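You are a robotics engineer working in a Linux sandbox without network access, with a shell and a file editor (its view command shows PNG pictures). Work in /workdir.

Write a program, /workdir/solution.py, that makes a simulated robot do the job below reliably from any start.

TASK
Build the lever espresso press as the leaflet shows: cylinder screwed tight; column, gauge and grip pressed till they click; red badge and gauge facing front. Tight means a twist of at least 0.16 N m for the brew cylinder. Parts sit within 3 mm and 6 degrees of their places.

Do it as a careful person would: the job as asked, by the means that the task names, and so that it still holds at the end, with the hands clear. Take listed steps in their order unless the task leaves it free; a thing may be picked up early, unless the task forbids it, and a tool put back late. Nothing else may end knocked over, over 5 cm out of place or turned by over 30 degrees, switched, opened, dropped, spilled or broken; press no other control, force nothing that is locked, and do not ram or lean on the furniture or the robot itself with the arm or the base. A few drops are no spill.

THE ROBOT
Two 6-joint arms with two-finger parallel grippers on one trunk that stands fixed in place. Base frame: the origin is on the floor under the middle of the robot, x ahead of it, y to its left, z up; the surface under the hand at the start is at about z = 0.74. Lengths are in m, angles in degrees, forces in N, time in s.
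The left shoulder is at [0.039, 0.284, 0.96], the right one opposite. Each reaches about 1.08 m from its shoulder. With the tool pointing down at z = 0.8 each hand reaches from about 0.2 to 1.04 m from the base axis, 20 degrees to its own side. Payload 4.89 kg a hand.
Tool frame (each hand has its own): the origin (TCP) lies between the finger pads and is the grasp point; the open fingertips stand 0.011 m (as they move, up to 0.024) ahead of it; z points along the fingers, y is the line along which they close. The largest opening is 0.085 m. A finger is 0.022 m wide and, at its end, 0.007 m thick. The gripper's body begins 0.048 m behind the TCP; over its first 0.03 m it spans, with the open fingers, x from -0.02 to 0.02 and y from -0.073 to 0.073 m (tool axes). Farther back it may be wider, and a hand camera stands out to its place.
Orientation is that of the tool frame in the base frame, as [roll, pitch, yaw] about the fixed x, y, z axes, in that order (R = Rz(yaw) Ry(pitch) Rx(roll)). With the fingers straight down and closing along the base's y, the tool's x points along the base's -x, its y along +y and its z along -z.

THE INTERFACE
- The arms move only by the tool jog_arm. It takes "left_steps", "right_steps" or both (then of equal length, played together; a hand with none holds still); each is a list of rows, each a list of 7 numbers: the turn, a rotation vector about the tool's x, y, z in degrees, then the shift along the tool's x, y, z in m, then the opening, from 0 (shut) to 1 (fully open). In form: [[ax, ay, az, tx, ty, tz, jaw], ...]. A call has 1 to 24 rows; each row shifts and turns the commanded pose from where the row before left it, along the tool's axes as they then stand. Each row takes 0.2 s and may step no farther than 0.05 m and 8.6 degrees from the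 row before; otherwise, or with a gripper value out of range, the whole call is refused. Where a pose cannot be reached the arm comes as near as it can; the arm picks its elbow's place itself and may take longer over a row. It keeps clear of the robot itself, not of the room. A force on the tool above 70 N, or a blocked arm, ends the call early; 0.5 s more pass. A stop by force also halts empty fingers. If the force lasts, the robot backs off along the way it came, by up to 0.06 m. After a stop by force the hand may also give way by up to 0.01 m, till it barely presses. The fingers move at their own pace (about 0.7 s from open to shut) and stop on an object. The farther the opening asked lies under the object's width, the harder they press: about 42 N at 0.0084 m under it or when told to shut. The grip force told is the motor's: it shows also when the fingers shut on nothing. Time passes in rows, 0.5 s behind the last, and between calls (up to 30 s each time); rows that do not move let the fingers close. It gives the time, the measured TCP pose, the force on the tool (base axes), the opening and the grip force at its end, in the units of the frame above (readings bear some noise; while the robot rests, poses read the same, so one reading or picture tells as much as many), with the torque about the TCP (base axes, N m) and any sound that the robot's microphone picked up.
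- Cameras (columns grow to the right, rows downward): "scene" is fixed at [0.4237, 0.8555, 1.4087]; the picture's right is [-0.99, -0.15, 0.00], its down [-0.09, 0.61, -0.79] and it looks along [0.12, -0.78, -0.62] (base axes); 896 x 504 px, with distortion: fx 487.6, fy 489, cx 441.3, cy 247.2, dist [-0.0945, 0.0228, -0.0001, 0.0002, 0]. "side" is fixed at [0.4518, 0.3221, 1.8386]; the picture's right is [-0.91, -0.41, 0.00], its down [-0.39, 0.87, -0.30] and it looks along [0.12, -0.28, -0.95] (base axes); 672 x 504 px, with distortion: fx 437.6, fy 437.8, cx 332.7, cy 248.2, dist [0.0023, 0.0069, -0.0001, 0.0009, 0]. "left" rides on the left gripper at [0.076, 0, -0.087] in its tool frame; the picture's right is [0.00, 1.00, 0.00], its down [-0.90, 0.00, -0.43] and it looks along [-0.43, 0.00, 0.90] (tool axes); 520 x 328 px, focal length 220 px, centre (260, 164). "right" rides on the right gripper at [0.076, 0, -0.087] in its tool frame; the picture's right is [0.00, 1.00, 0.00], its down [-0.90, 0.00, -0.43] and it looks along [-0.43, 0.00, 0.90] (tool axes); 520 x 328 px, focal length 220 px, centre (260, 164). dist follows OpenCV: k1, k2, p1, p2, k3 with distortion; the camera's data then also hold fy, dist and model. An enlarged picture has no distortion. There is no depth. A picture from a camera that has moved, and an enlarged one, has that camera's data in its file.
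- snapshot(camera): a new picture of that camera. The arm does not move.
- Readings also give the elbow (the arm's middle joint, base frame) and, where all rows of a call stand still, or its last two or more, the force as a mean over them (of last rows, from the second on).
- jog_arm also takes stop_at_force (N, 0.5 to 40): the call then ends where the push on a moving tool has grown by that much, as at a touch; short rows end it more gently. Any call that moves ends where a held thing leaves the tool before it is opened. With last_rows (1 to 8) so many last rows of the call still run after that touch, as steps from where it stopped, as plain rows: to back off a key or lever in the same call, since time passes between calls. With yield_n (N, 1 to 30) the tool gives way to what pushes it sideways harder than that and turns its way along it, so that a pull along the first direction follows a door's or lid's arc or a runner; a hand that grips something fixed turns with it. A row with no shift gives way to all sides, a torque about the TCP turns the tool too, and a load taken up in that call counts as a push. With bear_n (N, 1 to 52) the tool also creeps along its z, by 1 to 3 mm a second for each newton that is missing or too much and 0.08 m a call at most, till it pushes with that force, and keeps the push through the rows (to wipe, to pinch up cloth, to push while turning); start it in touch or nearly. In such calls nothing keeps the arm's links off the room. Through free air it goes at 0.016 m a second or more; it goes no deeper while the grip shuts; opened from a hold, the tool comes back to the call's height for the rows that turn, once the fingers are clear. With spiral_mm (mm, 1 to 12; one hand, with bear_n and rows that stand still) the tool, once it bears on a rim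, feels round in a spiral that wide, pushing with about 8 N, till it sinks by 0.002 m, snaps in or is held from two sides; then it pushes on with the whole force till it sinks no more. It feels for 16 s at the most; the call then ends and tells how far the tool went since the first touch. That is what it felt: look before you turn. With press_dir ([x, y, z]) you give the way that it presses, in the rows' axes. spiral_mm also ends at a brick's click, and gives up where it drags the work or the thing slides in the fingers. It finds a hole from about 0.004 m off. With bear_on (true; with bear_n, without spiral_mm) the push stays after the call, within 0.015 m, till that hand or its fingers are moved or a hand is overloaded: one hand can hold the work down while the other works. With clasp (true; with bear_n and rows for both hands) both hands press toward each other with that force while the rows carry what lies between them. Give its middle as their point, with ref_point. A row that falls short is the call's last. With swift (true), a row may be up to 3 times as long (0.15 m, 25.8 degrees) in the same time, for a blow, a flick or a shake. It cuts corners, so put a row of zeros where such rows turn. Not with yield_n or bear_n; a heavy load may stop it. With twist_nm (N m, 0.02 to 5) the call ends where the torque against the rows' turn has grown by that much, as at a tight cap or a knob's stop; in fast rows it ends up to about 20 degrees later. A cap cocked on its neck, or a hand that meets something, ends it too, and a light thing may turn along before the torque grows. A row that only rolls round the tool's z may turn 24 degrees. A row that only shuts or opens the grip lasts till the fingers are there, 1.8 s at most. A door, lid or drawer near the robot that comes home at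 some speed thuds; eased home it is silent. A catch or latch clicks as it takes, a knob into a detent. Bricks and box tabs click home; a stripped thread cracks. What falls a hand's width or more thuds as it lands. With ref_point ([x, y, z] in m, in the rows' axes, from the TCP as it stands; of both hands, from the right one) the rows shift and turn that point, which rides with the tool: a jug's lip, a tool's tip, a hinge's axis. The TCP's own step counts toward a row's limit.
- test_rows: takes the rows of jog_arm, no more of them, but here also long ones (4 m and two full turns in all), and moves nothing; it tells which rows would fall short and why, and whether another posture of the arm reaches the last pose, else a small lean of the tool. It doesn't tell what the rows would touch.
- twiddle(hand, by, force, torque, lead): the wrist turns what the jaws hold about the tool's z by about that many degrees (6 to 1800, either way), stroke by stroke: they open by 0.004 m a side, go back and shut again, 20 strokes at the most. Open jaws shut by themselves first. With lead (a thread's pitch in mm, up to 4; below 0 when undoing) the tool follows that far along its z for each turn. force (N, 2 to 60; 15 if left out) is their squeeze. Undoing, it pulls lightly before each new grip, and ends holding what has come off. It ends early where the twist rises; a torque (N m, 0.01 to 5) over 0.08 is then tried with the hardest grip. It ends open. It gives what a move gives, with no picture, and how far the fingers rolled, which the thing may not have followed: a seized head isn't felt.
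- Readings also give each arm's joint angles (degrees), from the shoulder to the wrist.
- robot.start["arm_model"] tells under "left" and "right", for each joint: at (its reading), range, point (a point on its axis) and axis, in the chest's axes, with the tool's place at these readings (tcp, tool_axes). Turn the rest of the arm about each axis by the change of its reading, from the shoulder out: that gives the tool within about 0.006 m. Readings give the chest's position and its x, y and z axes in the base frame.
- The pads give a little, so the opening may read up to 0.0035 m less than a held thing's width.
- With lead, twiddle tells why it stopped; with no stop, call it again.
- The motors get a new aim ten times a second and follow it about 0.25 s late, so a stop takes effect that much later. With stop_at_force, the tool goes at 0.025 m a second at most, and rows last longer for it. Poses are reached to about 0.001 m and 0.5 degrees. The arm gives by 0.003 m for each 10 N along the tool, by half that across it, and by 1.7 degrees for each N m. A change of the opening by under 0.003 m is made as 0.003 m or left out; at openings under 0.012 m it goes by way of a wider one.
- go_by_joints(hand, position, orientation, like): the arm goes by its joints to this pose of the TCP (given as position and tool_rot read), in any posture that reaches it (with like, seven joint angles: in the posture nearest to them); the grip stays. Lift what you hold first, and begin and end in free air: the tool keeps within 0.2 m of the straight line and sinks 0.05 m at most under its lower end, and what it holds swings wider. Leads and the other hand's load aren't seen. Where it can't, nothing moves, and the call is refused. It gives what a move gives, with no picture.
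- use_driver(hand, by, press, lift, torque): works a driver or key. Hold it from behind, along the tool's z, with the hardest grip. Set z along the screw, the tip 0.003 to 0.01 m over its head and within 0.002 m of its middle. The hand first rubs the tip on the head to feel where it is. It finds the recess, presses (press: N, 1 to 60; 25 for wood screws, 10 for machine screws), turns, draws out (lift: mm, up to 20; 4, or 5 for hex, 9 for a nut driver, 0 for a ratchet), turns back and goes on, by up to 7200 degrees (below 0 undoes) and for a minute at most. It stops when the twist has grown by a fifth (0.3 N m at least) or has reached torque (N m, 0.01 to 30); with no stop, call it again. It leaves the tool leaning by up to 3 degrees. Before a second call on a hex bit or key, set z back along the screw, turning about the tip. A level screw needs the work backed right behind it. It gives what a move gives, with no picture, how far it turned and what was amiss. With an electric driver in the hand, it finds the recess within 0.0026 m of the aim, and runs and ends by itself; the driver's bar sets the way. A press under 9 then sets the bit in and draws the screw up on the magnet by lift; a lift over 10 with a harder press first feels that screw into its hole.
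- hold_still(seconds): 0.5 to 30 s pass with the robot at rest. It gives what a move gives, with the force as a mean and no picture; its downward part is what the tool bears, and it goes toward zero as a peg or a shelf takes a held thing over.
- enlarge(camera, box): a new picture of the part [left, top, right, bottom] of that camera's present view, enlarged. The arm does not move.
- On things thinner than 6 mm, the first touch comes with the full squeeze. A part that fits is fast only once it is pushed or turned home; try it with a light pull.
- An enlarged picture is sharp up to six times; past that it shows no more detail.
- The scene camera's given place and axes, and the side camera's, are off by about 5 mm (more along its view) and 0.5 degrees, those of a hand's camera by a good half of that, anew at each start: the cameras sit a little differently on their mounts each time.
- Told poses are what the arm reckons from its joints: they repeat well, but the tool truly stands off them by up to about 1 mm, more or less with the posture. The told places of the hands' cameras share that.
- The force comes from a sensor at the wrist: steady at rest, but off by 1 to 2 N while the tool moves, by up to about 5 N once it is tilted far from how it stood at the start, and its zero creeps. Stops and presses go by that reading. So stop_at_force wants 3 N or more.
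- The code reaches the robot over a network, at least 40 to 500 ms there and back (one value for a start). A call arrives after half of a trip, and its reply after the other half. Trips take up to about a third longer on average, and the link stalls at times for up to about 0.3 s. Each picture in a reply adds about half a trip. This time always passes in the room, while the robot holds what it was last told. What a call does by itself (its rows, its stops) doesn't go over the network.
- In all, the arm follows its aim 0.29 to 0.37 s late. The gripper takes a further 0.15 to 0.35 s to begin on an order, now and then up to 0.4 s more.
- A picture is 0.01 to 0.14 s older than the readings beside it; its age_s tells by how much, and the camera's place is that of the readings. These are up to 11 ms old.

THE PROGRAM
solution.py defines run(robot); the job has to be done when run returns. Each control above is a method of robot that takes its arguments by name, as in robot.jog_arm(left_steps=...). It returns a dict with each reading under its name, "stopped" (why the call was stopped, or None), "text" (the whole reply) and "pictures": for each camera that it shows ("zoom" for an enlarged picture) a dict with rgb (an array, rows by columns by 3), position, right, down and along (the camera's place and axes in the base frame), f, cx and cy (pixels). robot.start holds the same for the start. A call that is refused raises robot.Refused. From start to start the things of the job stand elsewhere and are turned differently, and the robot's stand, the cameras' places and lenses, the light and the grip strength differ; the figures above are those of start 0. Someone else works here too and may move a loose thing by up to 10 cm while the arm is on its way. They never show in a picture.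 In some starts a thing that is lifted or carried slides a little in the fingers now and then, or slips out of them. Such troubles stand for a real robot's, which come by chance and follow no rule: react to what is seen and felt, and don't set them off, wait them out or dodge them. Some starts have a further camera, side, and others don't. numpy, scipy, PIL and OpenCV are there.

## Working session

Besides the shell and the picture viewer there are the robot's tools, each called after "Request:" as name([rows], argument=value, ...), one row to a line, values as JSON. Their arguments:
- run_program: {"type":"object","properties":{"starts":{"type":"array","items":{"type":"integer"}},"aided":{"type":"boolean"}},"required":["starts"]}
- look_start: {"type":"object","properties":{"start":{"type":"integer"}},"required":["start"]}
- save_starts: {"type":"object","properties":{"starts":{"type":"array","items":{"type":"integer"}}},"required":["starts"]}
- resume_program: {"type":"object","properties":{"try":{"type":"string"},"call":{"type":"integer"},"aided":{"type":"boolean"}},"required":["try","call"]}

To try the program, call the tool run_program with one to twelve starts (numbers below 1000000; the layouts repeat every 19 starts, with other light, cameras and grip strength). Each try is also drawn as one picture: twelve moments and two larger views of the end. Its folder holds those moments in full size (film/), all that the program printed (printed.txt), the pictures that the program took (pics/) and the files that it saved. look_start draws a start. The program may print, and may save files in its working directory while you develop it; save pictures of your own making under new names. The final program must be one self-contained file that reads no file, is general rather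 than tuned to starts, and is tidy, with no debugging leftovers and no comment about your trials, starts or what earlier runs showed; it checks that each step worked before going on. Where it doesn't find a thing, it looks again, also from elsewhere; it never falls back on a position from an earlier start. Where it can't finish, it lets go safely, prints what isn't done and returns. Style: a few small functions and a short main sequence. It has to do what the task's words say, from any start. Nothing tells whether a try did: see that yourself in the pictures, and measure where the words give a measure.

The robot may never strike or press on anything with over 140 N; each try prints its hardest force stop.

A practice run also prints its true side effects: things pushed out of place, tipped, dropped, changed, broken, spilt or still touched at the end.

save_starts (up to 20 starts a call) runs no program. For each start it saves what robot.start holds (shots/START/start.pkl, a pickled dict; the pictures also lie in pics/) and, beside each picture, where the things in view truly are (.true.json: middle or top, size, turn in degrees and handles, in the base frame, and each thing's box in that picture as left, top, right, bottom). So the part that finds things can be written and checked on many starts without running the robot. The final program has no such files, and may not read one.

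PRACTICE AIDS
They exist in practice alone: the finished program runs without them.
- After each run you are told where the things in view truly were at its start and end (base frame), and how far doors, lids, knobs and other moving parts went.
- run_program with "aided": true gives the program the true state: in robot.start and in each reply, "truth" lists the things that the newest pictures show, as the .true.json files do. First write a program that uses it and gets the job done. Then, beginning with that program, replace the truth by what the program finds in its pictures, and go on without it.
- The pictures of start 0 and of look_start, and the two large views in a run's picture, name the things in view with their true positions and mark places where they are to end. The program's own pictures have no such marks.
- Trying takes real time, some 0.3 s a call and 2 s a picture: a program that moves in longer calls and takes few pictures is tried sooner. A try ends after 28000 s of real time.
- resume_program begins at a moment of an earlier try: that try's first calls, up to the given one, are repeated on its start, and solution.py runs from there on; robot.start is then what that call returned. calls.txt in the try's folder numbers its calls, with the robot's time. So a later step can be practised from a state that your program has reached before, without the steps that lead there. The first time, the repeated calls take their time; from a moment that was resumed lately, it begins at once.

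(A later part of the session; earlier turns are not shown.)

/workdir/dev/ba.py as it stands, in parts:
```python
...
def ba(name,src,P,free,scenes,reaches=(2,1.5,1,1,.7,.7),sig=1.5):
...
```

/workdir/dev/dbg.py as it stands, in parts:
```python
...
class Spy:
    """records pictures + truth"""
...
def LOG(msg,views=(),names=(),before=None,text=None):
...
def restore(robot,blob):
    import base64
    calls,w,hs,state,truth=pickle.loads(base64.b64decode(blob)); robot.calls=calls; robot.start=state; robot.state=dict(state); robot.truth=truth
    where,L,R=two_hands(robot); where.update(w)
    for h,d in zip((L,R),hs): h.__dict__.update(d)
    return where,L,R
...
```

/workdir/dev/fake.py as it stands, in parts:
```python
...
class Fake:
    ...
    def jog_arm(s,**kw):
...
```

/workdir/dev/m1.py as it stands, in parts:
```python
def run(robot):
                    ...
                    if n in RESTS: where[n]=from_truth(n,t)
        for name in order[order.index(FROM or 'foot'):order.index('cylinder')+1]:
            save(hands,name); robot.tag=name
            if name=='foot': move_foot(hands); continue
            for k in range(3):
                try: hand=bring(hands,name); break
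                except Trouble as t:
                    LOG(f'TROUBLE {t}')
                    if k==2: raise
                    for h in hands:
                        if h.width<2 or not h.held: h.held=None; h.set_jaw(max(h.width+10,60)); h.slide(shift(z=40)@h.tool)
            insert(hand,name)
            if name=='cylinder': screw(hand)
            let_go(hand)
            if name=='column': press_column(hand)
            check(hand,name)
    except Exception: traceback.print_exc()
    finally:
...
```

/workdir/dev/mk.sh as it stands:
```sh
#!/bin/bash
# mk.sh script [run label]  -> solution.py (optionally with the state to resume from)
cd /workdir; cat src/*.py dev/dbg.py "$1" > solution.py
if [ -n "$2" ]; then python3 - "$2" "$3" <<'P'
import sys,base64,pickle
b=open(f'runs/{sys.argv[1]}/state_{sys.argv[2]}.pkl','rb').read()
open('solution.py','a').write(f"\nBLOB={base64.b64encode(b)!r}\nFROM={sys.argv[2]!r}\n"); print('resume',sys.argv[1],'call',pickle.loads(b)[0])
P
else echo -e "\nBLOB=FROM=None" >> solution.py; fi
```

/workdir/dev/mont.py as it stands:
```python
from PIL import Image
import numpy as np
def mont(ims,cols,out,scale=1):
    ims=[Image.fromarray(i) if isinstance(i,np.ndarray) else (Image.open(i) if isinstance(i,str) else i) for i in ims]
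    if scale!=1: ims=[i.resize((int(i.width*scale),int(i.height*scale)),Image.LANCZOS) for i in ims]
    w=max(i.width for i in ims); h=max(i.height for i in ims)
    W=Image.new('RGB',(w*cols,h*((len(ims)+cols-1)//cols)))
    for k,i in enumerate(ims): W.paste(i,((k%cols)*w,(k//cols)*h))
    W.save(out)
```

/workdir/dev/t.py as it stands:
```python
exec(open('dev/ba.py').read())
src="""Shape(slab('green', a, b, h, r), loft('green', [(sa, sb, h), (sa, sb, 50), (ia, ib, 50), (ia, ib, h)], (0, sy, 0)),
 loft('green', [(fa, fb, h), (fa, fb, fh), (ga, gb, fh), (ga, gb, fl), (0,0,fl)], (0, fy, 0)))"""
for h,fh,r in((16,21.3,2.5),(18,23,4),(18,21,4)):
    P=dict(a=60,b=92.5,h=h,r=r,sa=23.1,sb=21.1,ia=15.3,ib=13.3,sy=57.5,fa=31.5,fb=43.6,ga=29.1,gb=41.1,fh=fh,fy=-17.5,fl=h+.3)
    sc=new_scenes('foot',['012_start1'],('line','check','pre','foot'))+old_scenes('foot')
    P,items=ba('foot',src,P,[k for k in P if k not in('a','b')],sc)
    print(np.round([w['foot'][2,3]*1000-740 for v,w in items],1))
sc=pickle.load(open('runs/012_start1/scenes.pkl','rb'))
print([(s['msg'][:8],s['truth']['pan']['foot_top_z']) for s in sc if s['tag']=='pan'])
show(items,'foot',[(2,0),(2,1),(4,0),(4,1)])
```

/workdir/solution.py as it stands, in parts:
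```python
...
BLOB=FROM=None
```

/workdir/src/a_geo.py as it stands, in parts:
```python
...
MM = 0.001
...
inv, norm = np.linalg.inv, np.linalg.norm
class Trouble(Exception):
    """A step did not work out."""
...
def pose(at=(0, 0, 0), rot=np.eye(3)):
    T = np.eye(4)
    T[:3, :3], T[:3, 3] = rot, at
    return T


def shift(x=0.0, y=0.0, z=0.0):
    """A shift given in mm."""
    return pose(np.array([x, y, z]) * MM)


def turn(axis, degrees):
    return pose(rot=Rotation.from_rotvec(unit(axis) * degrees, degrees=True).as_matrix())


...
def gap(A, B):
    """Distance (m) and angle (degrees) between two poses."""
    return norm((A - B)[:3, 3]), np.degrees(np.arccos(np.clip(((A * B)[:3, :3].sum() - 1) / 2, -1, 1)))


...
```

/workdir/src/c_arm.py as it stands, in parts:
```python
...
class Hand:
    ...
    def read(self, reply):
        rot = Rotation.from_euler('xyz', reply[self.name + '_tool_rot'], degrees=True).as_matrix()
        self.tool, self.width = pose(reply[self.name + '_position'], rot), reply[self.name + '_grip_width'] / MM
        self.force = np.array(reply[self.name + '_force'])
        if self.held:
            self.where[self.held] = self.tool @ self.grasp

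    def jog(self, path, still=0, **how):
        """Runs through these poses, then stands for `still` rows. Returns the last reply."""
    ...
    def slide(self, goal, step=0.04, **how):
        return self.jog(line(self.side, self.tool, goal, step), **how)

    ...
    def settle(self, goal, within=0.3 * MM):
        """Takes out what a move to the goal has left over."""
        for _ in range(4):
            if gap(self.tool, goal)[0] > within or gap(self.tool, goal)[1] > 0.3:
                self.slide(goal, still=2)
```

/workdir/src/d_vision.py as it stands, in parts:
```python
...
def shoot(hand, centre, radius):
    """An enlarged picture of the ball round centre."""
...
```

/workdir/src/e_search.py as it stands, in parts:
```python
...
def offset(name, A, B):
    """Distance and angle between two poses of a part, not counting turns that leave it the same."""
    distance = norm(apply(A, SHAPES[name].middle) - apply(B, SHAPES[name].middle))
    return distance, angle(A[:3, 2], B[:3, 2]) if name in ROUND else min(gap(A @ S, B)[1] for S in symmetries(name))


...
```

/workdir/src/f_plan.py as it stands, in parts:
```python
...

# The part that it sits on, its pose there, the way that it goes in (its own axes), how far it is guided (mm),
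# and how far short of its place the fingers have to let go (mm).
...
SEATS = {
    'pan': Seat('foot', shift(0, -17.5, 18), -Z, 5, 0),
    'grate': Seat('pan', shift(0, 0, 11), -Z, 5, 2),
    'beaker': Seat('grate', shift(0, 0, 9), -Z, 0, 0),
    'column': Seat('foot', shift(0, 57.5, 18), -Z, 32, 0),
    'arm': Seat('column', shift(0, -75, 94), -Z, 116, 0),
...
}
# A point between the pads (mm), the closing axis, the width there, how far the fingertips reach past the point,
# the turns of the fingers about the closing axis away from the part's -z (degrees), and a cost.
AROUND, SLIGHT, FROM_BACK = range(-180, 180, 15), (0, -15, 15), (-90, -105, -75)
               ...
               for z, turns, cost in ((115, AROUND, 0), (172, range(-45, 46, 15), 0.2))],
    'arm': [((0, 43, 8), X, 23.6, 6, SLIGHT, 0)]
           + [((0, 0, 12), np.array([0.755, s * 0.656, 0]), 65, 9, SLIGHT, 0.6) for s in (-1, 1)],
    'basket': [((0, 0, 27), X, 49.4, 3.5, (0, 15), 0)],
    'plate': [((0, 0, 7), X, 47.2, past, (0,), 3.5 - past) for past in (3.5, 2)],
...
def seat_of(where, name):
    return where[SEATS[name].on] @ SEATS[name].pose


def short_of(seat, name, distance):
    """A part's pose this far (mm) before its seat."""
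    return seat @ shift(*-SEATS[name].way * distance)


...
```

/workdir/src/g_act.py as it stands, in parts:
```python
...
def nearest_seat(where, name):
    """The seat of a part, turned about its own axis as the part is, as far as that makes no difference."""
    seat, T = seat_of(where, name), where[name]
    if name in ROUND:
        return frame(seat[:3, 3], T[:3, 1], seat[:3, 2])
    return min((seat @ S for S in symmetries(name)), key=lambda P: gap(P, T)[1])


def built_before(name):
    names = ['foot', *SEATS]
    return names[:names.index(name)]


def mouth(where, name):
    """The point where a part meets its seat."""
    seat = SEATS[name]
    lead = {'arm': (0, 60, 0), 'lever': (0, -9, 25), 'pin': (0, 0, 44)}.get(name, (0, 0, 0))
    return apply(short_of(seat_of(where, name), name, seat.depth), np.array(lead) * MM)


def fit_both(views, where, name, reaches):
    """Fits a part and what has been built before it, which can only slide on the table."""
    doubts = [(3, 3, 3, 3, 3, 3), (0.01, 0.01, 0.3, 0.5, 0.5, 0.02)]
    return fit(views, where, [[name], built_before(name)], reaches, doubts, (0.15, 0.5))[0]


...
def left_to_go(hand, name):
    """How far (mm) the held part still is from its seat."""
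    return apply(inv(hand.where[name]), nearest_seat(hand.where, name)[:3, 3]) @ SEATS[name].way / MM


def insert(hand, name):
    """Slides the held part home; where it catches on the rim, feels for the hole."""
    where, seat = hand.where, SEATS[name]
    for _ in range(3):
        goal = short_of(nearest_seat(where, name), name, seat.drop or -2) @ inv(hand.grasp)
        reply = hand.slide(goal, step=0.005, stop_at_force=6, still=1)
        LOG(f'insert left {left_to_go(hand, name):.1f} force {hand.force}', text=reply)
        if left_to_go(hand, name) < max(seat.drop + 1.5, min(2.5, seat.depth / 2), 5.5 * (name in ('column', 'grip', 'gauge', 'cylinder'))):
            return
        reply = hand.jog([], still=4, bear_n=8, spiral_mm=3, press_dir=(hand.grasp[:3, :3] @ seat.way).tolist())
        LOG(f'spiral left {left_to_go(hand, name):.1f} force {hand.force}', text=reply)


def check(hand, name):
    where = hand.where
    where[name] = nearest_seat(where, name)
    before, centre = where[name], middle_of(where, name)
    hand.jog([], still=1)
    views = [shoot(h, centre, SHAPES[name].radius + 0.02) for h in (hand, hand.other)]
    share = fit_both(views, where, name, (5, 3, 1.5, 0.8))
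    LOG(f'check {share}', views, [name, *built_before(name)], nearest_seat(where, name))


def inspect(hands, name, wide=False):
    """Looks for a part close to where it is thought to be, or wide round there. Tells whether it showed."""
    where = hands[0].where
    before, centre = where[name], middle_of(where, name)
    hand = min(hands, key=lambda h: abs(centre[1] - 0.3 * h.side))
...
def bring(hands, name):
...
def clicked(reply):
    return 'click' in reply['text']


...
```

```bash
cd /workdir && grep -vE "pre-grasp|width|plan " runs/013_start1/printed.txt | cut -c1-190 | head -52 | tail -50; python3 -c "
import sys,glob; sys.path.insert(0,'dev')
from mont import mont
r='runs/013_start1/'
mont(sorted(glob.glob(r+'*column_check*')+glob.glob(r+'*arm_line*')+glob.glob(r+'*arm_check*')),1,'tmp.png')"
```

```text
[79] pan: inspect 0.63 0.65 moved [-0.07 -1.22  1.39] [178.58  -0.29  17.4 ] vs truth [-0.3 -0.6 -1.1] tilt 12
[95] pan: line up [0.56 0.7 ] moved [ 0.22 -0.52  0.21] [ 1.13 -1.54  0.06] vs truth [0.2 0.5 0.8] tilt 1
[102] pan: line up [0.59 0.73] moved [-0.19 -0.26 -0.41] [-0.31  0.17  0.05] vs truth [ 0.4  0.1 -0.1] tilt 1
[108] pan: insert left 0.4 force [-0.3  0.   4.9] 
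[113] pan: check [0.64 0.65] moved [0.31 0.59 0.12] [ 0.04 -0.69  0.03] vs truth [ 0.4 -0.1  0.1] tilt 0
[118] grate: inspect 0.85 0.76 moved [-0.19 -0.22 -0.93] [-0.15 -0.71 -0.08] vs truth [-0.2 -0.6  0.3] tilt 0
[122] grate: TROUBLE the grate is not where it was
[131] grate: inspect 0.84 0.73 moved [54.71 -9.05 -0.41] [-0.19 -0.08  3.28] vs truth [ 0.4 -0.8 -0.1] tilt 0
[150] grate: line up [0.83 0.7 ] moved [0.29 0.73 0.48] [ 0.19  0.16 -0.29] vs truth [-0.3  0.2  0.1] tilt 1
[157] grate: line up [0.84 0.73] moved [ 0.22 -0.42 -0.07] [ 0.04 -0.05  0.11] vs truth [ 0.3 -0.2  0.4] tilt 1
[163] grate: insert left 1.4 force [ 0.1 -0.1 -0.5] 
[168] grate: check [0.82 0.7 ] moved [-0.3  -0.2  -0.18] [-0.2   0.54  0.27] vs truth [0.6 0.4 0.4] tilt 0
[173] beaker: inspect 0.77 0.54 moved [-0.1  -0.35 -0.56] [-0.26  0.36  2.48] vs truth [-0.4  0.2 -0.2] tilt 0
[192] beaker: line up [0.71 0.8 ] moved [ 0.8  -0.33 -0.89] [ 0.75 -0.49 -0.02] vs truth [ 0.1  0.6 -0.5] tilt 0
[199] beaker: line up [0.71 0.77] moved [ 0.64 -0.36 -0.4 ] [-0.25 -0.13  0.2 ] vs truth [ 1.3  0.1 -0.5] tilt 0
[205] beaker: insert left -0.2 force [1.1 0.  1.9] 
[210] beaker: check [0.64 0.75] moved [-0.29  0.72  0.13] [-0.17  0.1  -0.  ] vs truth [ 0.6 -0.4  0.2] tilt 0
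[215] column: inspect 0.82 0.64 moved [ 0.06 -0.03 -0.08] [ 0.   -0.01 -0.79] vs truth [-0.4 -0.1 -0.4] tilt 87
[249] column: line up [0.82 0.8 ] moved [-0.06  1.31  0.53] [ 0.08 -0.05 -0.18] vs truth [0.8 0.6 0.9] tilt 0
[256] column: line up [0.82 0.81] moved [ 0.09 -0.27 -0.02] [ 0.1   0.07 -0.06] vs truth [0.4 0.4 0.3] tilt 1
[262] column: insert left 1.9 force [-0.2  0.1 -2.1] stopped in row 9 (right hand): force
[271] column: bear 15 z 993.0 force [-0.2 -0.5 14.9] 
   [272] SOUND ['heard: snap']
[272] column: bear 28 z 991.9 force [-3.4 -2.1 28.6] heard: snap
[273] column: bear 40 z 991.9 force [-4.3 -2.7 39.7] 
[274] column: bear 50 z 991.8 force [-5.7 -3.6 51.1] 
[278] column: check [0.64 0.78] moved [ 0.   -0.03  0.8 ] [ 0.19  0.21 -0.7 ] vs truth [ 0.1 -0.4  0.8] tilt 0
[285] arm: inspect 0.75 0.68 moved [ 0.66  0.08 -0.39] [0.05 0.28 0.14] vs truth [ 0.1 -0.4 -0.2] tilt 0
[301] arm: line up [0.73 0.69] moved [ 0.08 -0.25 -0.29] [-0.24 -0.16 -0.  ] vs truth [-0.3  0.3  0.2] tilt 0
[308] arm: line up [0.71 0.68] moved [-0.    0.29 -0.04] [ 0.06  0.13 -0.1 ] vs truth [-0.4  0.6 -0.4] tilt 0
[314] arm: insert left 103.0 force [ 0.9  0.5 -4. ] stopped in row 6 (left hand): force
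[315] arm: spiral left 101.6 force [ 1.1  0.9 -2.5] the left tool went since the first touch: [-0.0003, 0.0, -0.0005] | stopped in row 4 (left hand): it sank and bears again, or is held from
[316] arm: insert left 101.7 force [ 0.6  0.8 -2.5] stopped in row 3 (left hand): force
[317] arm: spiral left 99.6 force [ 0.5 -2.3  4.8] the left tool went since the first touch: [-0.0004, 0.0002, -0.0018]
[318] arm: insert left 99.6 force [ 0.3  1.1 -1.3] stopped in row 2 (left hand): force
[319] arm: spiral left 93.8 force [-2.9  0.5  5.5] the left tool went since the first touch: [-0.0012, -0.0012, -0.0052]
[324] arm: check [0.15 0.53] moved [-1.98 -0.76 -7.68] [-0.38  0.53  1.75] vs truth [   1.6    4.6 -112.1] tilt 6
[329] basket: inspect 0.72 0.71 moved [-0.14  0.03  0.29] [-0.07  0.73 -0.81] vs truth [-0.3  0.2  0.4] tilt 0
[340] basket: TROUBLE the right hand was stopped on its way
[347] basket: inspect 0.00 0.00 moved [302.79 303.16 144.71] [  5.27   0.62 -30.45] vs truth [ 4.1  0.2 -0.2] tilt 14
[352] basket: wide moved [  -7.81  -97.62 -171.14] [ 16.73  -6.42 118.13] vs truth [ 193.5  498.4 -274.9] tilt 14
[357] basket: inspect 0.00 0.00 moved [ 280.18 -453.45  273.15] [ -16.28   -3.32 -148.17] vs truth [4.2 0.3 0.3] tilt 15
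[357] basket: TROUBLE the basket was not found
[364] basket: inspect 0.00 0.00 moved [ 280.09 -453.97  273.01] [ -16.61   -3.83 -148.1 ] vs truth [ 2.8 -0.1 -0.9] tilt 15
[371] basket: wide moved [-3.28  0.31 -0.59] [ 29.77   9.18 131.41] vs truth [ 190.7  500.9 -276.1] tilt 14
[377] basket: inspect 0.00 0.00 moved [-413.77  203.67  385.99] [ 6.57 15.43 75.21] vs truth [ 3.1  0.9 -0.5] tilt 14
[377] basket: TROUBLE the basket was not found
Traceback (most recent call last):
  File "solution.py", line 1303, in run
    try: hand=bring(hands,name); break
```

View /workdir/tmp.png

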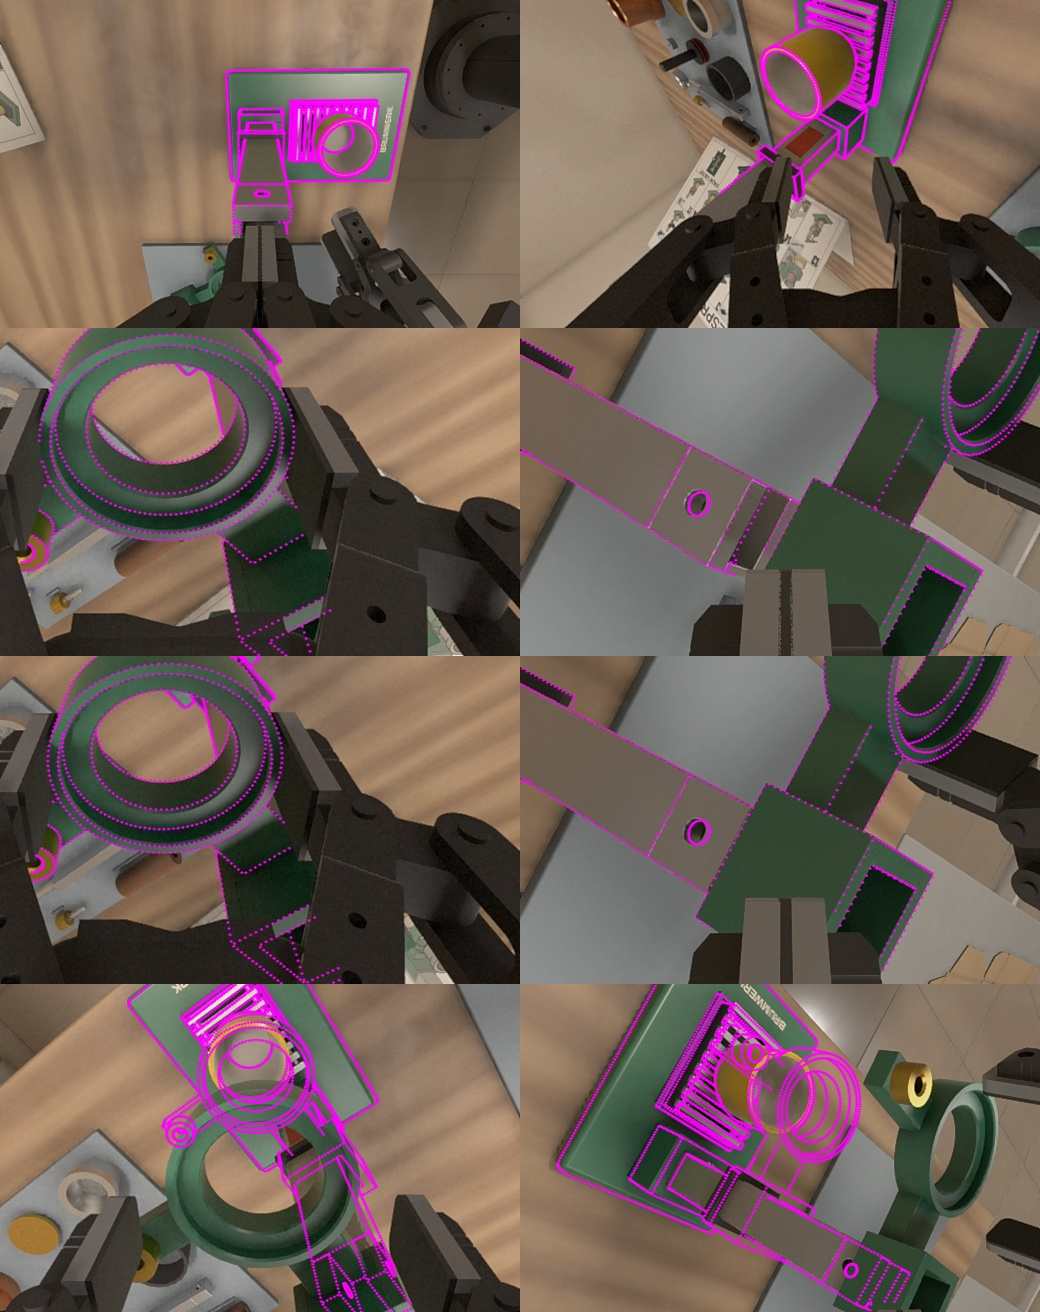

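```bash
cd /workdir && python3 - <<'E'
s=open('src/f_plan.py').read()
i=s.index("    'arm': [((0, 43"); j=s.index("    'basket': [((0, 0, 27)")
s=s[:i]+"""    'arm': [((0, 75 + 8 * s, 26), X, 42.3, 7, (-30 * s, -45 * s, -60 * s), 0) for s in (-1, 1)]
           + [((0, 0, 12), np.array([0.755, s * 0.656, 0]), 65, 9, SLIGHT, 8) for s in (-1, 1)],
"""+s[j:]
open('src/f_plan.py','w').write(s)
s=open('src/g_act.py').read()
s=s.replace("    return 'click' in reply['text']","    return any(sound in reply['text'].partition('heard:')[2] for sound in ('snap', 'click'))")
open('src/g_act.py','w').write(s)
E
cat > dev/x1.py <<'E'
def refresh(hand,name):
    where=hand.where; hand.jog([],still=2)
    views=[shoot(hand,mouth(where,name),0.06),shoot(hand.other,mouth(where,name),0.045)]
    before=where[name]; f0=where['foot']; share=fit_both(views,where,name,(4,2,1,.6)); hand.grasp=inv(hand.tool)@where[name]
    D=inv(nearest_seat(where,name))@where[name]
    LOG(f'fit {share} rel {D[:3,3]*1000} {Rotation.from_matrix(D[:3,:3]).as_rotvec(degrees=True)} foot {gap(f0,where["foot"])[0]*1000:.1f}',views,[name,*built_before(name)],before)
def run(robot):
    robot=Spy(robot); where,L,R=restore(robot,BLOB); hands=(L,R); name=robot.tag=FROM; seat=SEATS[name]
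    where['column']=seat_of(where,'column')
    try:
        hand=bring(hands,name)
        def at(left,dx=0,dy=0): return short_of(nearest_seat(where,name),name,left)@shift(dx,dy)@inv(hand.grasp)
        for dx,dy,bear in[(0,0,3),(1.2,0,3),(0,-1.2,3),(-1,1,8),(0,0,8),(1,1,5)]:
            hand.slide(at(seat.depth+2,dx,dy),step=.004,still=2); hand.settle(at(seat.depth+2,dx,dy))
            r=hand.slide(at(seat.depth-5,dx,dy),step=.001,stop_at_force=3,still=1)
            LOG(f'--- try {dx,dy,bear} left {left_to_go(hand,name):.1f} {hand.force}',text=r)
            if r['stopped']:
                t=robot.state['clock']; r=hand.jog([],still=4,bear_n=bear,spiral_mm=3,press_dir=(hand.grasp[:3,:3]@seat.way).tolist())
                LOG(f'spiral {robot.state["clock"]-t:.0f}s left {left_to_go(hand,name):.1f} {hand.force}',text=r)
            if left_to_go(hand,name)>seat.depth-30: refresh(hand,name)
            hand.slide(shift(z=seat.depth+6-left_to_go(hand,name))@hand.tool,step=.004); refresh(hand,name)
    except Exception: traceback.print_exc()
    finally: pickle.dump(robot.scenes,open('scenes.pkl','wb'))
E
bash dev/mk.sh dev/x1.py 013_start1 arm
```

```text
resume 013_start1 call 278
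```

Request:
resume_program(try="013_start1", call=278, aided=true)

```text
start 1: the program ran to its end; ended at 657 s after 101 calls; force stops 0; side effects: press arm is still touched; picture: runs/014_start1/film.png
truly, at the start (base frame, m): press foot middle [0.774, 0.033, 0.765], turned 42.0 degrees; drip pan middle [0.616, 0.45, 0.757], turned 6.0 degrees; drip grate middle [0.597, 0.318, 0.753], turned -90.0 degrees; enamel beaker middle [0.56, 0.217, 0.774], turned 75.0 degrees; brew arm middle [0.735, 0.244, 0.766], turned -61.0 degrees; press basket middle [0.607, -0.157, 0.764], turned 61.0 degrees; shower plate middle [0.614, -0.247, 0.753], turned -89.0 degrees; heat sleeve middle [0.703, -0.163, 0.764], turned -89.0 degrees; piston middle [0.69, -0.243, 0.782], turned 96.0 degrees; lever middle [0.772, -0.234, 0.759], turned 1.0 degrees; hinge pin middle [0.826, -0.308, 0.758], turned -179.0 degrees; column middle [0.835, 0.394, 0.763], turned -31.0 degrees; brew cylinder middle [0.638, -0.344, 0.777], turned -53.0 degrees; pressure gauge middle [0.796, -0.361, 0.758], turned 8.0 degrees; lever grip middle [0.824, -0.186, 0.762], turned 1.0 degrees; lever board middle [0.714, -0.251, 0.749], turned -89.0 degrees
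truly, at the end (base frame, m): press foot middle [0.604, 0.033, 0.765], turned -90.0 degrees; drip pan middle [0.586, 0.034, 0.766], turned -90.0 degrees; drip grate middle [0.586, 0.033, 0.773], turned -89.0 degrees; enamel beaker middle [0.586, 0.034, 0.803], turned 58.0 degrees; brew arm middle [0.618, 0.017, 0.991], turned -90.0 degrees; press basket middle [0.607, -0.157, 0.764], turned 61.0 degrees; shower plate middle [0.614, -0.247, 0.753], turned -89.0 degrees; heat sleeve middle [0.703, -0.163, 0.764], turned -89.0 degrees; piston middle [0.69, -0.243, 0.782], turned 96.0 degrees; lever middle [0.772, -0.234, 0.759], turned 1.0 degrees; hinge pin middle [0.826, -0.308, 0.758], turned -179.0 degrees; column middle [0.662, 0.034, 0.863], turned -90.0 degrees; brew cylinder middle [0.638, -0.344, 0.777], turned -53.0 degrees; pressure gauge middle [0.796, -0.361, 0.758], turned 8.0 degrees; lever grip middle [0.824, -0.186, 0.762], turned 1.0 degrees; lever board middle [0.714, -0.251, 0.749], turned -89.0 degrees
  0.63] [-0.51 -0.14  0.15] vs truth [-0.  -0.1  0.1] tilt 0
[296] arm: width 42.8 of 42.3 force [-0.5 -1.1 -1.1]
[304] arm: line up [0.81 0.75] moved [-0.21 -0.48 -0.92] [ 0.33 -0.16 -0.22] vs truth [ 0.3  0.1 -0.7] tilt 1
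[310] arm: line up [0.8  0.79] moved [ 0.03 -0.41  0.54] [-0.11  0.   -0.04] vs truth [-0.4  0.4 -0.4] tilt 0
[321] arm: --- try (0, 0, 3) left 111.4 [ 0.3 -0.7 -2.9] 
[324] arm: fit [0.8  0.76] rel [ -0.1    0.02 111.95] [0.25 0.   0.21] foot 0.2 moved [0.02 0.28 0.59] [0.12 0.08 0.1 ] vs truth [-0.5  0.5  0. ] tilt 0
[328] arm: fit [0.8  0.81] rel [ -0.08   0.65 120.49] [ 0.18 -0.1   0.12] foot 0.2 moved [-0.26 -0.02 -0.72] [ 0.03 -0.1  -0.06] vs truth [ 0.   0.6 -0.4] tilt 0
[334] arm: --- try (1.2, 0, 3) left 114.8 [-0.8 -0.5 -1.9] stopped in row 8 (left hand): force
[335] arm: spiral 9s left 69.4 [ 0.1 -0.7 -3.6] the left tool went since the first touch: [0.0003, 0.0006, -0.0455]
[339] arm: fit [0.8  0.79] rel [  0.49  -0.84 121.73] [-0.52  0.4   0.24] foot 0.1 moved [ 0.31 -0.05  0.02] [ 0.   -0.03  0.01] vs truth [-0.3 -0.   0.3] tilt 1
[341] arm: --- try (0, -1.2, 3) left 113.7 [ 0.9 -0.7 -4.1] stopped in row 8 (left hand): force
[342] arm: spiral 10s left 64.5 [ 0.3 -0.3 -3.1] the left tool went since the first touch: [0.0006, -0.0002, -0.0464]
[346] arm: fit [0.8  0.79] rel [  0.43   0.7  121.58] [0.08 0.04 0.02] foot 0.1 moved [ 0.13 -0.36 -0.14] [0.2  0.08 0.12] vs truth [-0.1 -0.  -0.4] tilt 0
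[352] arm: --- try (-1, 1, 8) left 115.3 [-0.3 -0.3 -3.6] stopped in row 7 (left hand): force
[353] arm: spiral 9s left 35.1 [-0.6 -0.3 -2.8] the left tool went since the first touch: [-0.0003, -0.0009, -0.0799]
[357] arm: fit [0.81 0.8 ] rel [  0.58  -1.23 122.67] [-0.25 -0.36  0.  ] foot 0.1 moved [-0.02  0.1  -0.15] [-0.02  0.03  0.05] vs truth [ 0.1  0.  -0.4] tilt 0
[363] arm: --- try (0, 0, 8) left 111.0 [-0.3 -3.5 -2.1] stopped in row 9 (left hand): force
[364] arm: spiral 13s left 30.9 [-1.6 -1.2 -2.2] 
[368] arm: fit [0.8  0.79] rel [ -0.62  -1.54 122.81] [-0.09  0.13  0.03] foot 0.1 moved [-0.2   0.22  0.18] [-0.14 -0.03  0.04] vs truth [-0.3  0.1 -0.3] tilt 0
[374] arm: --- try (1, 1, 5) left 114.8 [ 0.1 -0.7 -3.1] stopped in row 7 (left hand): force
[375] arm: spiral 8s left 39.7 [-0.9 -1.3 -3. ] the left tool went since the first touch: [0.0001, 0.0002, -0.0746]
[379] arm: fit [0.8  0.77] rel [  0.72   0.19 121.67] [-0.08 -0.04  0.09] foot 0.0 moved [ 0.23 -0.18 -0.04] [ 0.01  0.   -0.06] vs truth [-0.5 -0.1 -0.4] tilt 0
```

```bash
cd /workdir && cut -c1-220 $(ls -d runs/* | tail -1)/printed.txt | head -36
```

```text
[285] arm: inspect 0.74 0.73 moved [ 0.08  0.14 -0.73] [0.16 0.38 0.13] vs truth [-0.1  0.1 -0.6] tilt 0
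[285] arm: plan left(30,30)
[289] arm: pre-grasp 0.86 moved [ 0.23 -0.01  0.63] [-0.51 -0.14  0.15] vs truth [-0.  -0.1  0.1] tilt 0
[296] arm: width 42.8 of 42.3 force [-0.5 -1.1 -1.1]
[304] arm: line up [0.81 0.75] moved [-0.21 -0.48 -0.92] [ 0.33 -0.16 -0.22] vs truth [ 0.3  0.1 -0.7] tilt 1
[310] arm: line up [0.8  0.79] moved [ 0.03 -0.41  0.54] [-0.11  0.   -0.04] vs truth [-0.4  0.4 -0.4] tilt 0
[321] arm: --- try (0, 0, 3) left 111.4 [ 0.3 -0.7 -2.9] 
[324] arm: fit [0.8  0.76] rel [ -0.1    0.02 111.95] [0.25 0.   0.21] foot 0.2 moved [0.02 0.28 0.59] [0.12 0.08 0.1 ] vs truth [-0.5  0.5  0. ] tilt 0
[328] arm: fit [0.8  0.81] rel [ -0.08   0.65 120.49] [ 0.18 -0.1   0.12] foot 0.2 moved [-0.26 -0.02 -0.72] [ 0.03 -0.1  -0.06] vs truth [ 0.   0.6 -0.4] tilt 0
[334] arm: --- try (1.2, 0, 3) left 114.8 [-0.8 -0.5 -1.9] stopped in row 8 (left hand): force
[335] arm: spiral 9s left 69.4 [ 0.1 -0.7 -3.6] the left tool went since the first touch: [0.0003, 0.0006, -0.0455]
[339] arm: fit [0.8  0.79] rel [  0.49  -0.84 121.73] [-0.52  0.4   0.24] foot 0.1 moved [ 0.31 -0.05  0.02] [ 0.   -0.03  0.01] vs truth [-0.3 -0.   0.3] tilt 1
[341] arm: --- try (0, -1.2, 3) left 113.7 [ 0.9 -0.7 -4.1] stopped in row 8 (left hand): force
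[342] arm: spiral 10s left 64.5 [ 0.3 -0.3 -3.1] the left tool went since the first touch: [0.0006, -0.0002, -0.0464]
[346] arm: fit [0.8  0.79] rel [  0.43   0.7  121.58] [0.08 0.04 0.02] foot 0.1 moved [ 0.13 -0.36 -0.14] [0.2  0.08 0.12] vs truth [-0.1 -0.  -0.4] tilt 0
[352] arm: --- try (-1, 1, 8) left 115.3 [-0.3 -0.3 -3.6] stopped in row 7 (left hand): force
[353] arm: spiral 9s left 35.1 [-0.6 -0.3 -2.8] the left tool went since the first touch: [-0.0003, -0.0009, -0.0799]
[357] arm: fit [0.81 0.8 ] rel [  0.58  -1.23 122.67] [-0.25 -0.36  0.  ] foot 0.1 moved [-0.02  0.1  -0.15] [-0.02  0.03  0.05] vs truth [ 0.1  0.  -0.4] tilt 0
[363] arm: --- try (0, 0, 8) left 111.0 [-0.3 -3.5 -2.1] stopped in row 9 (left hand): force
[364] arm: spiral 13s left 30.9 [-1.6 -1.2 -2.2] 
[368] arm: fit [0.8  0.79] rel [ -0.62  -1.54 122.81] [-0.09  0.13  0.03] foot 0.1 moved [-0.2   0.22  0.18] [-0.14 -0.03  0.04] vs truth [-0.3  0.1 -0.3] tilt 0
[374] arm: --- try (1, 1, 5) left 114.8 [ 0.1 -0.7 -3.1] stopped in row 7 (left hand): force
[375] arm: spiral 8s left 39.7 [-0.9 -1.3 -3. ] the left tool went since the first touch: [0.0001, 0.0002, -0.0746]
[379] arm: fit [0.8  0.77] rel [  0.72   0.19 121.67] [-0.08 -0.04  0.09] foot 0.0 moved [ 0.23 -0.18 -0.04] [ 0.01  0.   -0.06] vs truth [-0.5 -0.1 -0.4] tilt 0
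```

```bash
cd /workdir && python3 - <<'E'
s=open('src/g_act.py').read()
i=s.index("def insert("); j=s.index("def check(")
s=s[:i]+'''def insert(hand, name):
    """Slides the held part in, slowly at both ends; where it catches on the rim, feels for the hole."""
    seat = SEATS[name]
    way, end = seat_of(hand.where, name)[:3, :3] @ seat.way, seat.drop or -2
    for stop, step in ((max(seat.depth - 5, end), 1), (seat.short + 4, 4), (end, 1)):
        distance = left_to_go(hand, name) - stop
        if distance > 1:
            reply = hand.slide(pose(way * distance * MM) @ hand.tool, step * MM, stop_at_force=3 + step / 2, still=1)
            LOG(f'advance left {left_to_go(hand, name):.1f} {hand.force}', text=reply)
            if reply['stopped'] and left_to_go(hand, name) > seat.short:
                reply = hand.jog([], still=4, bear_n=5, spiral_mm=3, press_dir=(way @ hand.tool[:3, :3]).tolist())
                LOG(f'spiral left {left_to_go(hand, name):.1f} {hand.force}', text=reply)
            elif reply['stopped']:
                return
            if reply['stopped'] and left_to_go(hand, name) > max(stop + 3, seat.short):
                break
    if left_to_go(hand, name) > seat.short:
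        raise Trouble(f'the {name} did not go in')


'''+s[j:]
s=s.replace("""    LOG(f'check {share}', views, [name, *built_before(name)], nearest_seat(where, name))
""","""    LOG(f'check {share}', views, [name, *built_before(name)], nearest_seat(where, name))
    distance, degrees = offset(name, where[name], seat_of(where, name))
    if share[0] < 0.4 or distance > 2.5 * MM or degrees > 4:
        raise Trouble(f'the {name} does not sit right')
    if name == 'column':
        where[name] = seat_of(where, name)
""")
open('src/g_act.py','w').write(s)
s=open('src/f_plan.py').read()
i=s.index("# The part that it sits on"); j=s.index("# A point between the pads")
s=s[:i]+'''# The part that it sits on, its pose there and the way that it goes in (its own axes); then, in mm before its place:
# where it meets the rim, where it counts as slid in, and where the fingers have to let go of it.
Seat = namedtuple('Seat', 'on pose way depth short drop', defaults=(2, 0))
SEATS = {
    'pan': Seat('foot', shift(0, -17.5, 18), -Z, 5),
    'grate': Seat('pan', shift(0, 0, 11), -Z, 5, 3.2, 2),
    'beaker': Seat('grate', shift(0, 0, 9), -Z, 0),
    'column': Seat('foot', shift(0, 57.5, 18), -Z, 32, 5),
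    'arm': Seat('column', shift(0, -75, 94), -Z, 116),
    'basket': Seat('arm', shift(0, 0, -9), -Z, 22, 8, 6),
    'plate': Seat('basket', shift(0, 0, 26), -Z, 5, 3.2, 2),
    'cylinder': Seat('arm', shift(0, 0, 13), -Z, 13, 8),
    'sleeve': Seat('cylinder', shift(0, 0, 17), -Z, 39),
    'piston': Seat('cylinder', shift(0, 0, 16.4), -Z, 39, 4),
    'gauge': Seat('arm', shift(56, 0, 12), -Z, 8, 4),
    'lever': Seat('column', shift(0, 9.5, 198) @ turn(X, 90), -Y, 22),
    'pin': Seat('column', shift(31, 0, 198) @ turn(Y, -90), Z, 28),
    'grip': Seat('lever', shift(0, 0, 119.5), -Z, 39, 7),
}
'''+s[j:]
open('src/f_plan.py','w').write(s)
s=open('dev/m1.py').read()
s=s.replace("                    if k==2: raise\n","                    if k==2 or 'stopped' in str(t): raise\n")
s=s.replace("    hands=(L,R);","    if 'column' in built_before(FROM or 'foot'): where['column']=seat_of(where,'column')\n    hands=(L,R);")
open('dev/m1.py','w').write(s)
E
bash dev/mk.sh dev/m1.py 013_start1 arm
```

```text
resume 013_start1 call 278
```

Request:
resume_program(try="013_start1", call=278, aided=true)

```text
start 1: the program ran to its end; ended at 839 s after 214 calls; force stops 0; side effects: none; picture: runs/015_start1/film.png
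truly, at the start (base frame, m): press foot middle [0.774, 0.033, 0.765], turned 42.0 degrees; drip pan middle [0.616, 0.45, 0.757], turned 6.0 degrees; drip grate middle [0.597, 0.318, 0.753], turned -90.0 degrees; enamel beaker middle [0.56, 0.217, 0.774], turned 75.0 degrees; brew arm middle [0.735, 0.244, 0.766], turned -61.0 degrees; press basket middle [0.607, -0.157, 0.764], turned 61.0 degrees; shower plate middle [0.614, -0.247, 0.753], turned -89.0 degrees; heat sleeve middle [0.703, -0.163, 0.764], turned -89.0 degrees; piston middle [0.69, -0.243, 0.782], turned 96.0 degrees; lever middle [0.772, -0.234, 0.759], turned 1.0 degrees; hinge pin middle [0.826, -0.308, 0.758], turned -179.0 degrees; column middle [0.835, 0.394, 0.763], turned -31.0 degrees; brew cylinder middle [0.638, -0.344, 0.777], turned -53.0 degrees; pressure gauge middle [0.796, -0.361, 0.758], turned 8.0 degrees; lever grip middle [0.824, -0.186, 0.762], turned 1.0 degrees; lever board middle [0.714, -0.251, 0.749], turned -89.0 degrees
truly, at the end (base frame, m): press foot middle [0.604, 0.033, 0.765], turned -90.0 degrees; drip pan middle [0.586, 0.034, 0.766], turned -90.0 degrees; drip grate middle [0.586, 0.033, 0.773], turned -89.0 degrees; enamel beaker middle [0.586, 0.034, 0.803], turned 58.0 degrees; brew arm middle [0.618, 0.017, 0.869], turned -90.0 degrees; press basket middle [0.587, 0.033, 0.859], turned 74.0 degrees; shower plate middle [0.587, 0.034, 0.874], turned -49.0 degrees; heat sleeve middle [0.703, -0.163, 0.764], turned -89.0 degrees; piston middle [0.69, -0.243, 0.782], turned 96.0 degrees; lever middle [0.772, -0.234, 0.759], turned 1.0 degrees; hinge pin middle [0.826, -0.308, 0.758], turned -179.0 degrees; column middle [0.662, 0.034, 0.863], turned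 -90.0 degrees; brew cylinder middle [0.586, 0.034, 0.894], turned -172.0 degrees; pressure gauge middle [0.796, -0.361, 0.758], turned 8.0 degrees; lever grip middle [0.824, -0.186, 0.762], turned 1.0 degrees; frame board middle [0.682, 0.318, 0.757], turned -90.0 degrees
 basket: advance left 16.8 [ 0.   0.5 -0.2] 
[363] basket: advance left 11.9 [ 0.4  0.2 -0.4] 
[364] basket: advance left 5.7 [ 0.1  0.1 -0.1] 
[369] basket: check [0.83 0.74] moved [-0.38 -0.39  1.09] [0.11 0.01 0.  ] vs truth [-0.4  0.2 -0.2] tilt 1
[374] plate: inspect 0.85 0.87 moved [-0.23 -0.48 -0.77] [ -3.42   4.2  -48.78] vs truth [ 0.3 -0.3  0.3] tilt 0
[374] plate: plan right(0,1)
[378] plate: pre-grasp 0.75 moved [-0.17 -0.1   0.3 ] [-0.05  0.05 -0.  ] vs truth [ 0.4 -0.5  0.6] tilt 0
[385] plate: width 46.4 of 47.2 force [0.3 0.2 0.5]
[393] plate: line up [0.85 0.74] moved [ 0.05  0.37 -0.16] [ 0.36  0.38 -0.01] vs truth [-0.5 -0.   0.3] tilt 1
[400] plate: line up [0.78 0.72] moved [0.01 0.03 0.29] [ 0.02  0.16 -0.05] vs truth [-0.5  0.2 -0.2] tilt 1
[406] plate: advance left 1.7 [ 0.2  0.1 -0.3] 
[411] plate: check [0.84 0.75] moved [ 0.58 -0.55  0.12] [-0.02 -0.06  0.  ] vs truth [-0.4 -0.  -0.1] tilt 1
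[416] cylinder: inspect 0.79 0.71 moved [ 0.13  0.34 -0.76] [-0.25 -0.11  1.22] vs truth [ 0.3  0.  -0.3] tilt 0
[416] cylinder: plan right(15,16)
[420] cylinder: pre-grasp 0.78 moved [ 0.31 -0.69  0.15] [ 0.04 -0.01  0.07] vs truth [ 1.  -0.2 -0.2] tilt 0
[427] cylinder: width 50.8 of 51.2 force [ 0.1 -0.2  0.2]
[435] cylinder: line up [0.77 0.73] moved [-0.43  0.82  0.13] [-0.32  0.05  0.63] vs truth [-0.3  0.1  0.5] tilt 1
[442] cylinder: line up [0.8 0.7] moved [-0.04  0.18 -0.04] [ 0.12 -0.1   0.39] vs truth [-0.5  0.4  0.7] tilt 0
[448] cylinder: advance left 8.1 [ 0.  -0.1 -2.2] 
[449] cylinder: advance left 6.1 [-0.9  0.  -2.2] stopped in row 5 (right hand): force
[453] cylinder: stroke 90 z 921.2 -> 921.2 force [-4.5 -3.4  6.5] moment [-0.04, -0.01, -0.02] [0.06, -0.12, 0.04] cyl 
[461] cylinder: stroke 90 z 921.2 -> 921.5 force [-2.1 -0.7  4.6] moment [-0.03, 0.01, -0.02] [0.21, -0.24, 0.04] cyl 
[468] cylinder: stroke 90 z 921.5 -> 921.3 force [-2.3 -0.9  3.5] moment [0.0, 0.03, -0.04] [0.15, -0.19, 0.02] cyl 
[474] cylinder: stroke 90 z 921.3 -> 920.4 force [-2.  -1.8  5.7] moment [-0.01, 0.08, -0.02] [0.14, -0.16, 0.04] cyl 
[482] cylinder: stroke 90 z 920.4 -> 919.9 force [-2.6 -1.1  5.8] moment [0.02, 0.02, -0.01] [0.21, -0.36, 0.03] cyl 
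[487] cylinder: stroke 71 z 919.9 -> 920.0 force [-0.9 -0.6  1.1] moment [-0.01, 0.02, -0.03] [0.04, -0.04, -0.17] cyl stopped in row 16 (right hand): the torque grew by the amount asked
[492] cylinder: check [0.79 0.71] moved [0.11 0.05 1.58] [0.09 0.47 0.  ] vs truth [ 0.3 -0.3 -0.2] tilt 1
```

```bash
cd /workdir && grep -vE "pre-grasp|inspect|plan " $(ls -d runs/* | tail -1)/printed.txt | cut -c1-220 | head -30
```

```text
[296] arm: width 42.4 of 42.3 force [-1.8 -1.5 -0.7]
[304] arm: line up [0.8  0.76] moved [-0.31 -0.03  0.  ] [-0.04  0.11  0.06] vs truth [0.3 0.2 0.5] tilt 0
[311] arm: line up [0.81 0.81] moved [ 0.16 -0.03 -0.46] [ 0.1  -0.06 -0.02] vs truth [ 0.3  0.  -0.2] tilt 0
[317] arm: advance left 110.9 [ 0.4 -0.7 -2.1] 
[318] arm: advance left 69.1 [-0.3 -0.7 -4.2] stopped in row 13 (left hand): force
[319] arm: spiral left 24.8 [ 3.6 -1.9  0.3] 
[320] arm: advance left 21.9 [-1.1 -1.4 -2.7] stopped in row 5 (left hand): force
[321] arm: spiral left -0.3 [-0.8 -0.6 -0.3] the left tool went since the first touch: [0.0005, -0.0002, 0.0] | stopped in row 4 (left hand): it sank and bears again, or is held from two sides
[326] arm: check [0.71 0.74] moved [-0.31  0.08 -0.25] [ 0.86 -0.07 -0.22] vs truth [-0.7  0.7 -0.3] tilt 1
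[326] basket: TROUBLE no free way for the left hand
[345] basket: width 48.8 of 49.4 force [-1.  -0.6  3.5]
[353] basket: line up [0.75 0.73] moved [-0.29 -0.17  0.14] [0.13 0.06 0.18] vs truth [-0.1 -0.2  0.2] tilt 1
[356] basket: line up [0.74 0.73] moved [-0.29  0.22  0.25] [-0.01  0.1   0.13] vs truth [-0.1  0.7 -0.1] tilt 1
[362] basket: advance left 16.8 [ 0.   0.5 -0.2] 
[363] basket: advance left 11.9 [ 0.4  0.2 -0.4] 
[364] basket: advance left 5.7 [ 0.1  0.1 -0.1] 
[369] basket: check [0.83 0.74] moved [-0.38 -0.39  1.09] [0.11 0.01 0.  ] vs truth [-0.4  0.2 -0.2] tilt 1
[385] plate: width 46.4 of 47.2 force [0.3 0.2 0.5]
[393] plate: line up [0.85 0.74] moved [ 0.05  0.37 -0.16] [ 0.36  0.38 -0.01] vs truth [-0.5 -0.   0.3] tilt 1
[400] plate: line up [0.78 0.72] moved [0.01 0.03 0.29] [ 0.02  0.16 -0.05] vs truth [-0.5  0.2 -0.2] tilt 1
[406] plate: advance left 1.7 [ 0.2  0.1 -0.3] 
[411] plate: check [0.84 0.75] moved [ 0.58 -0.55  0.12] [-0.02 -0.06  0.  ] vs truth [-0.4 -0.  -0.1] tilt 1
[427] cylinder: width 50.8 of 51.2 force [ 0.1 -0.2  0.2]
[435] cylinder: line up [0.77 0.73] moved [-0.43  0.82  0.13] [-0.32  0.05  0.63] vs truth [-0.3  0.1  0.5] tilt 1
[442] cylinder: line up [0.8 0.7] moved [-0.04  0.18 -0.04] [ 0.12 -0.1   0.39] vs truth [-0.5  0.4  0.7] tilt 0
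[448] cylinder: advance left 8.1 [ 0.  -0.1 -2.2] 
[449] cylinder: advance left 6.1 [-0.9  0.  -2.2] stopped in row 5 (right hand): force
[453] cylinder: stroke 90 z 921.2 -> 921.2 force [-4.5 -3.4  6.5] moment [-0.04, -0.01, -0.02] [0.06, -0.12, 0.04] cyl 
[461] cylinder: stroke 90 z 921.2 -> 921.5 force [-2.1 -0.7  4.6] moment [-0.03, 0.01, -0.02] [0.21, -0.24, 0.04] cyl 
[468] cylinder: stroke 90 z 921.5 -> 921.3 force [-2.3 -0.9  3.5] moment [0.0, 0.03, -0.04] [0.15, -0.19, 0.02] cyl 
```

```bash
cd /workdir && cat > solution.py <<'E'
import numpy as np
def run(robot):
    def yaw(r):
        t={x['name']:x for x in robot.snapshot(camera='left')['truth']}
        return [(t[n]['yaw'],t[n]['centre'][2]) for n in('brew cylinder','press foot','brew arm') if n in t]
    def roll(a,n,**k):
        r=robot.jog_arm(right_steps=[[0,0,a,0,0,0,0]]*n+[[0]*7]*2,**k)
        print(round(r['right_tool_rot'][2],1),r['right_moment'],r['right_force'][2],r['stopped'] and r['stopped'][:40],r['text'].partition('heard')[2][:20],yaw(r),flush=True); return r
    roll(0,1); roll(5,8); 
    for k in range(14): roll(1.5,2)
    roll(0,1)
E
```

```text
(no output)
```

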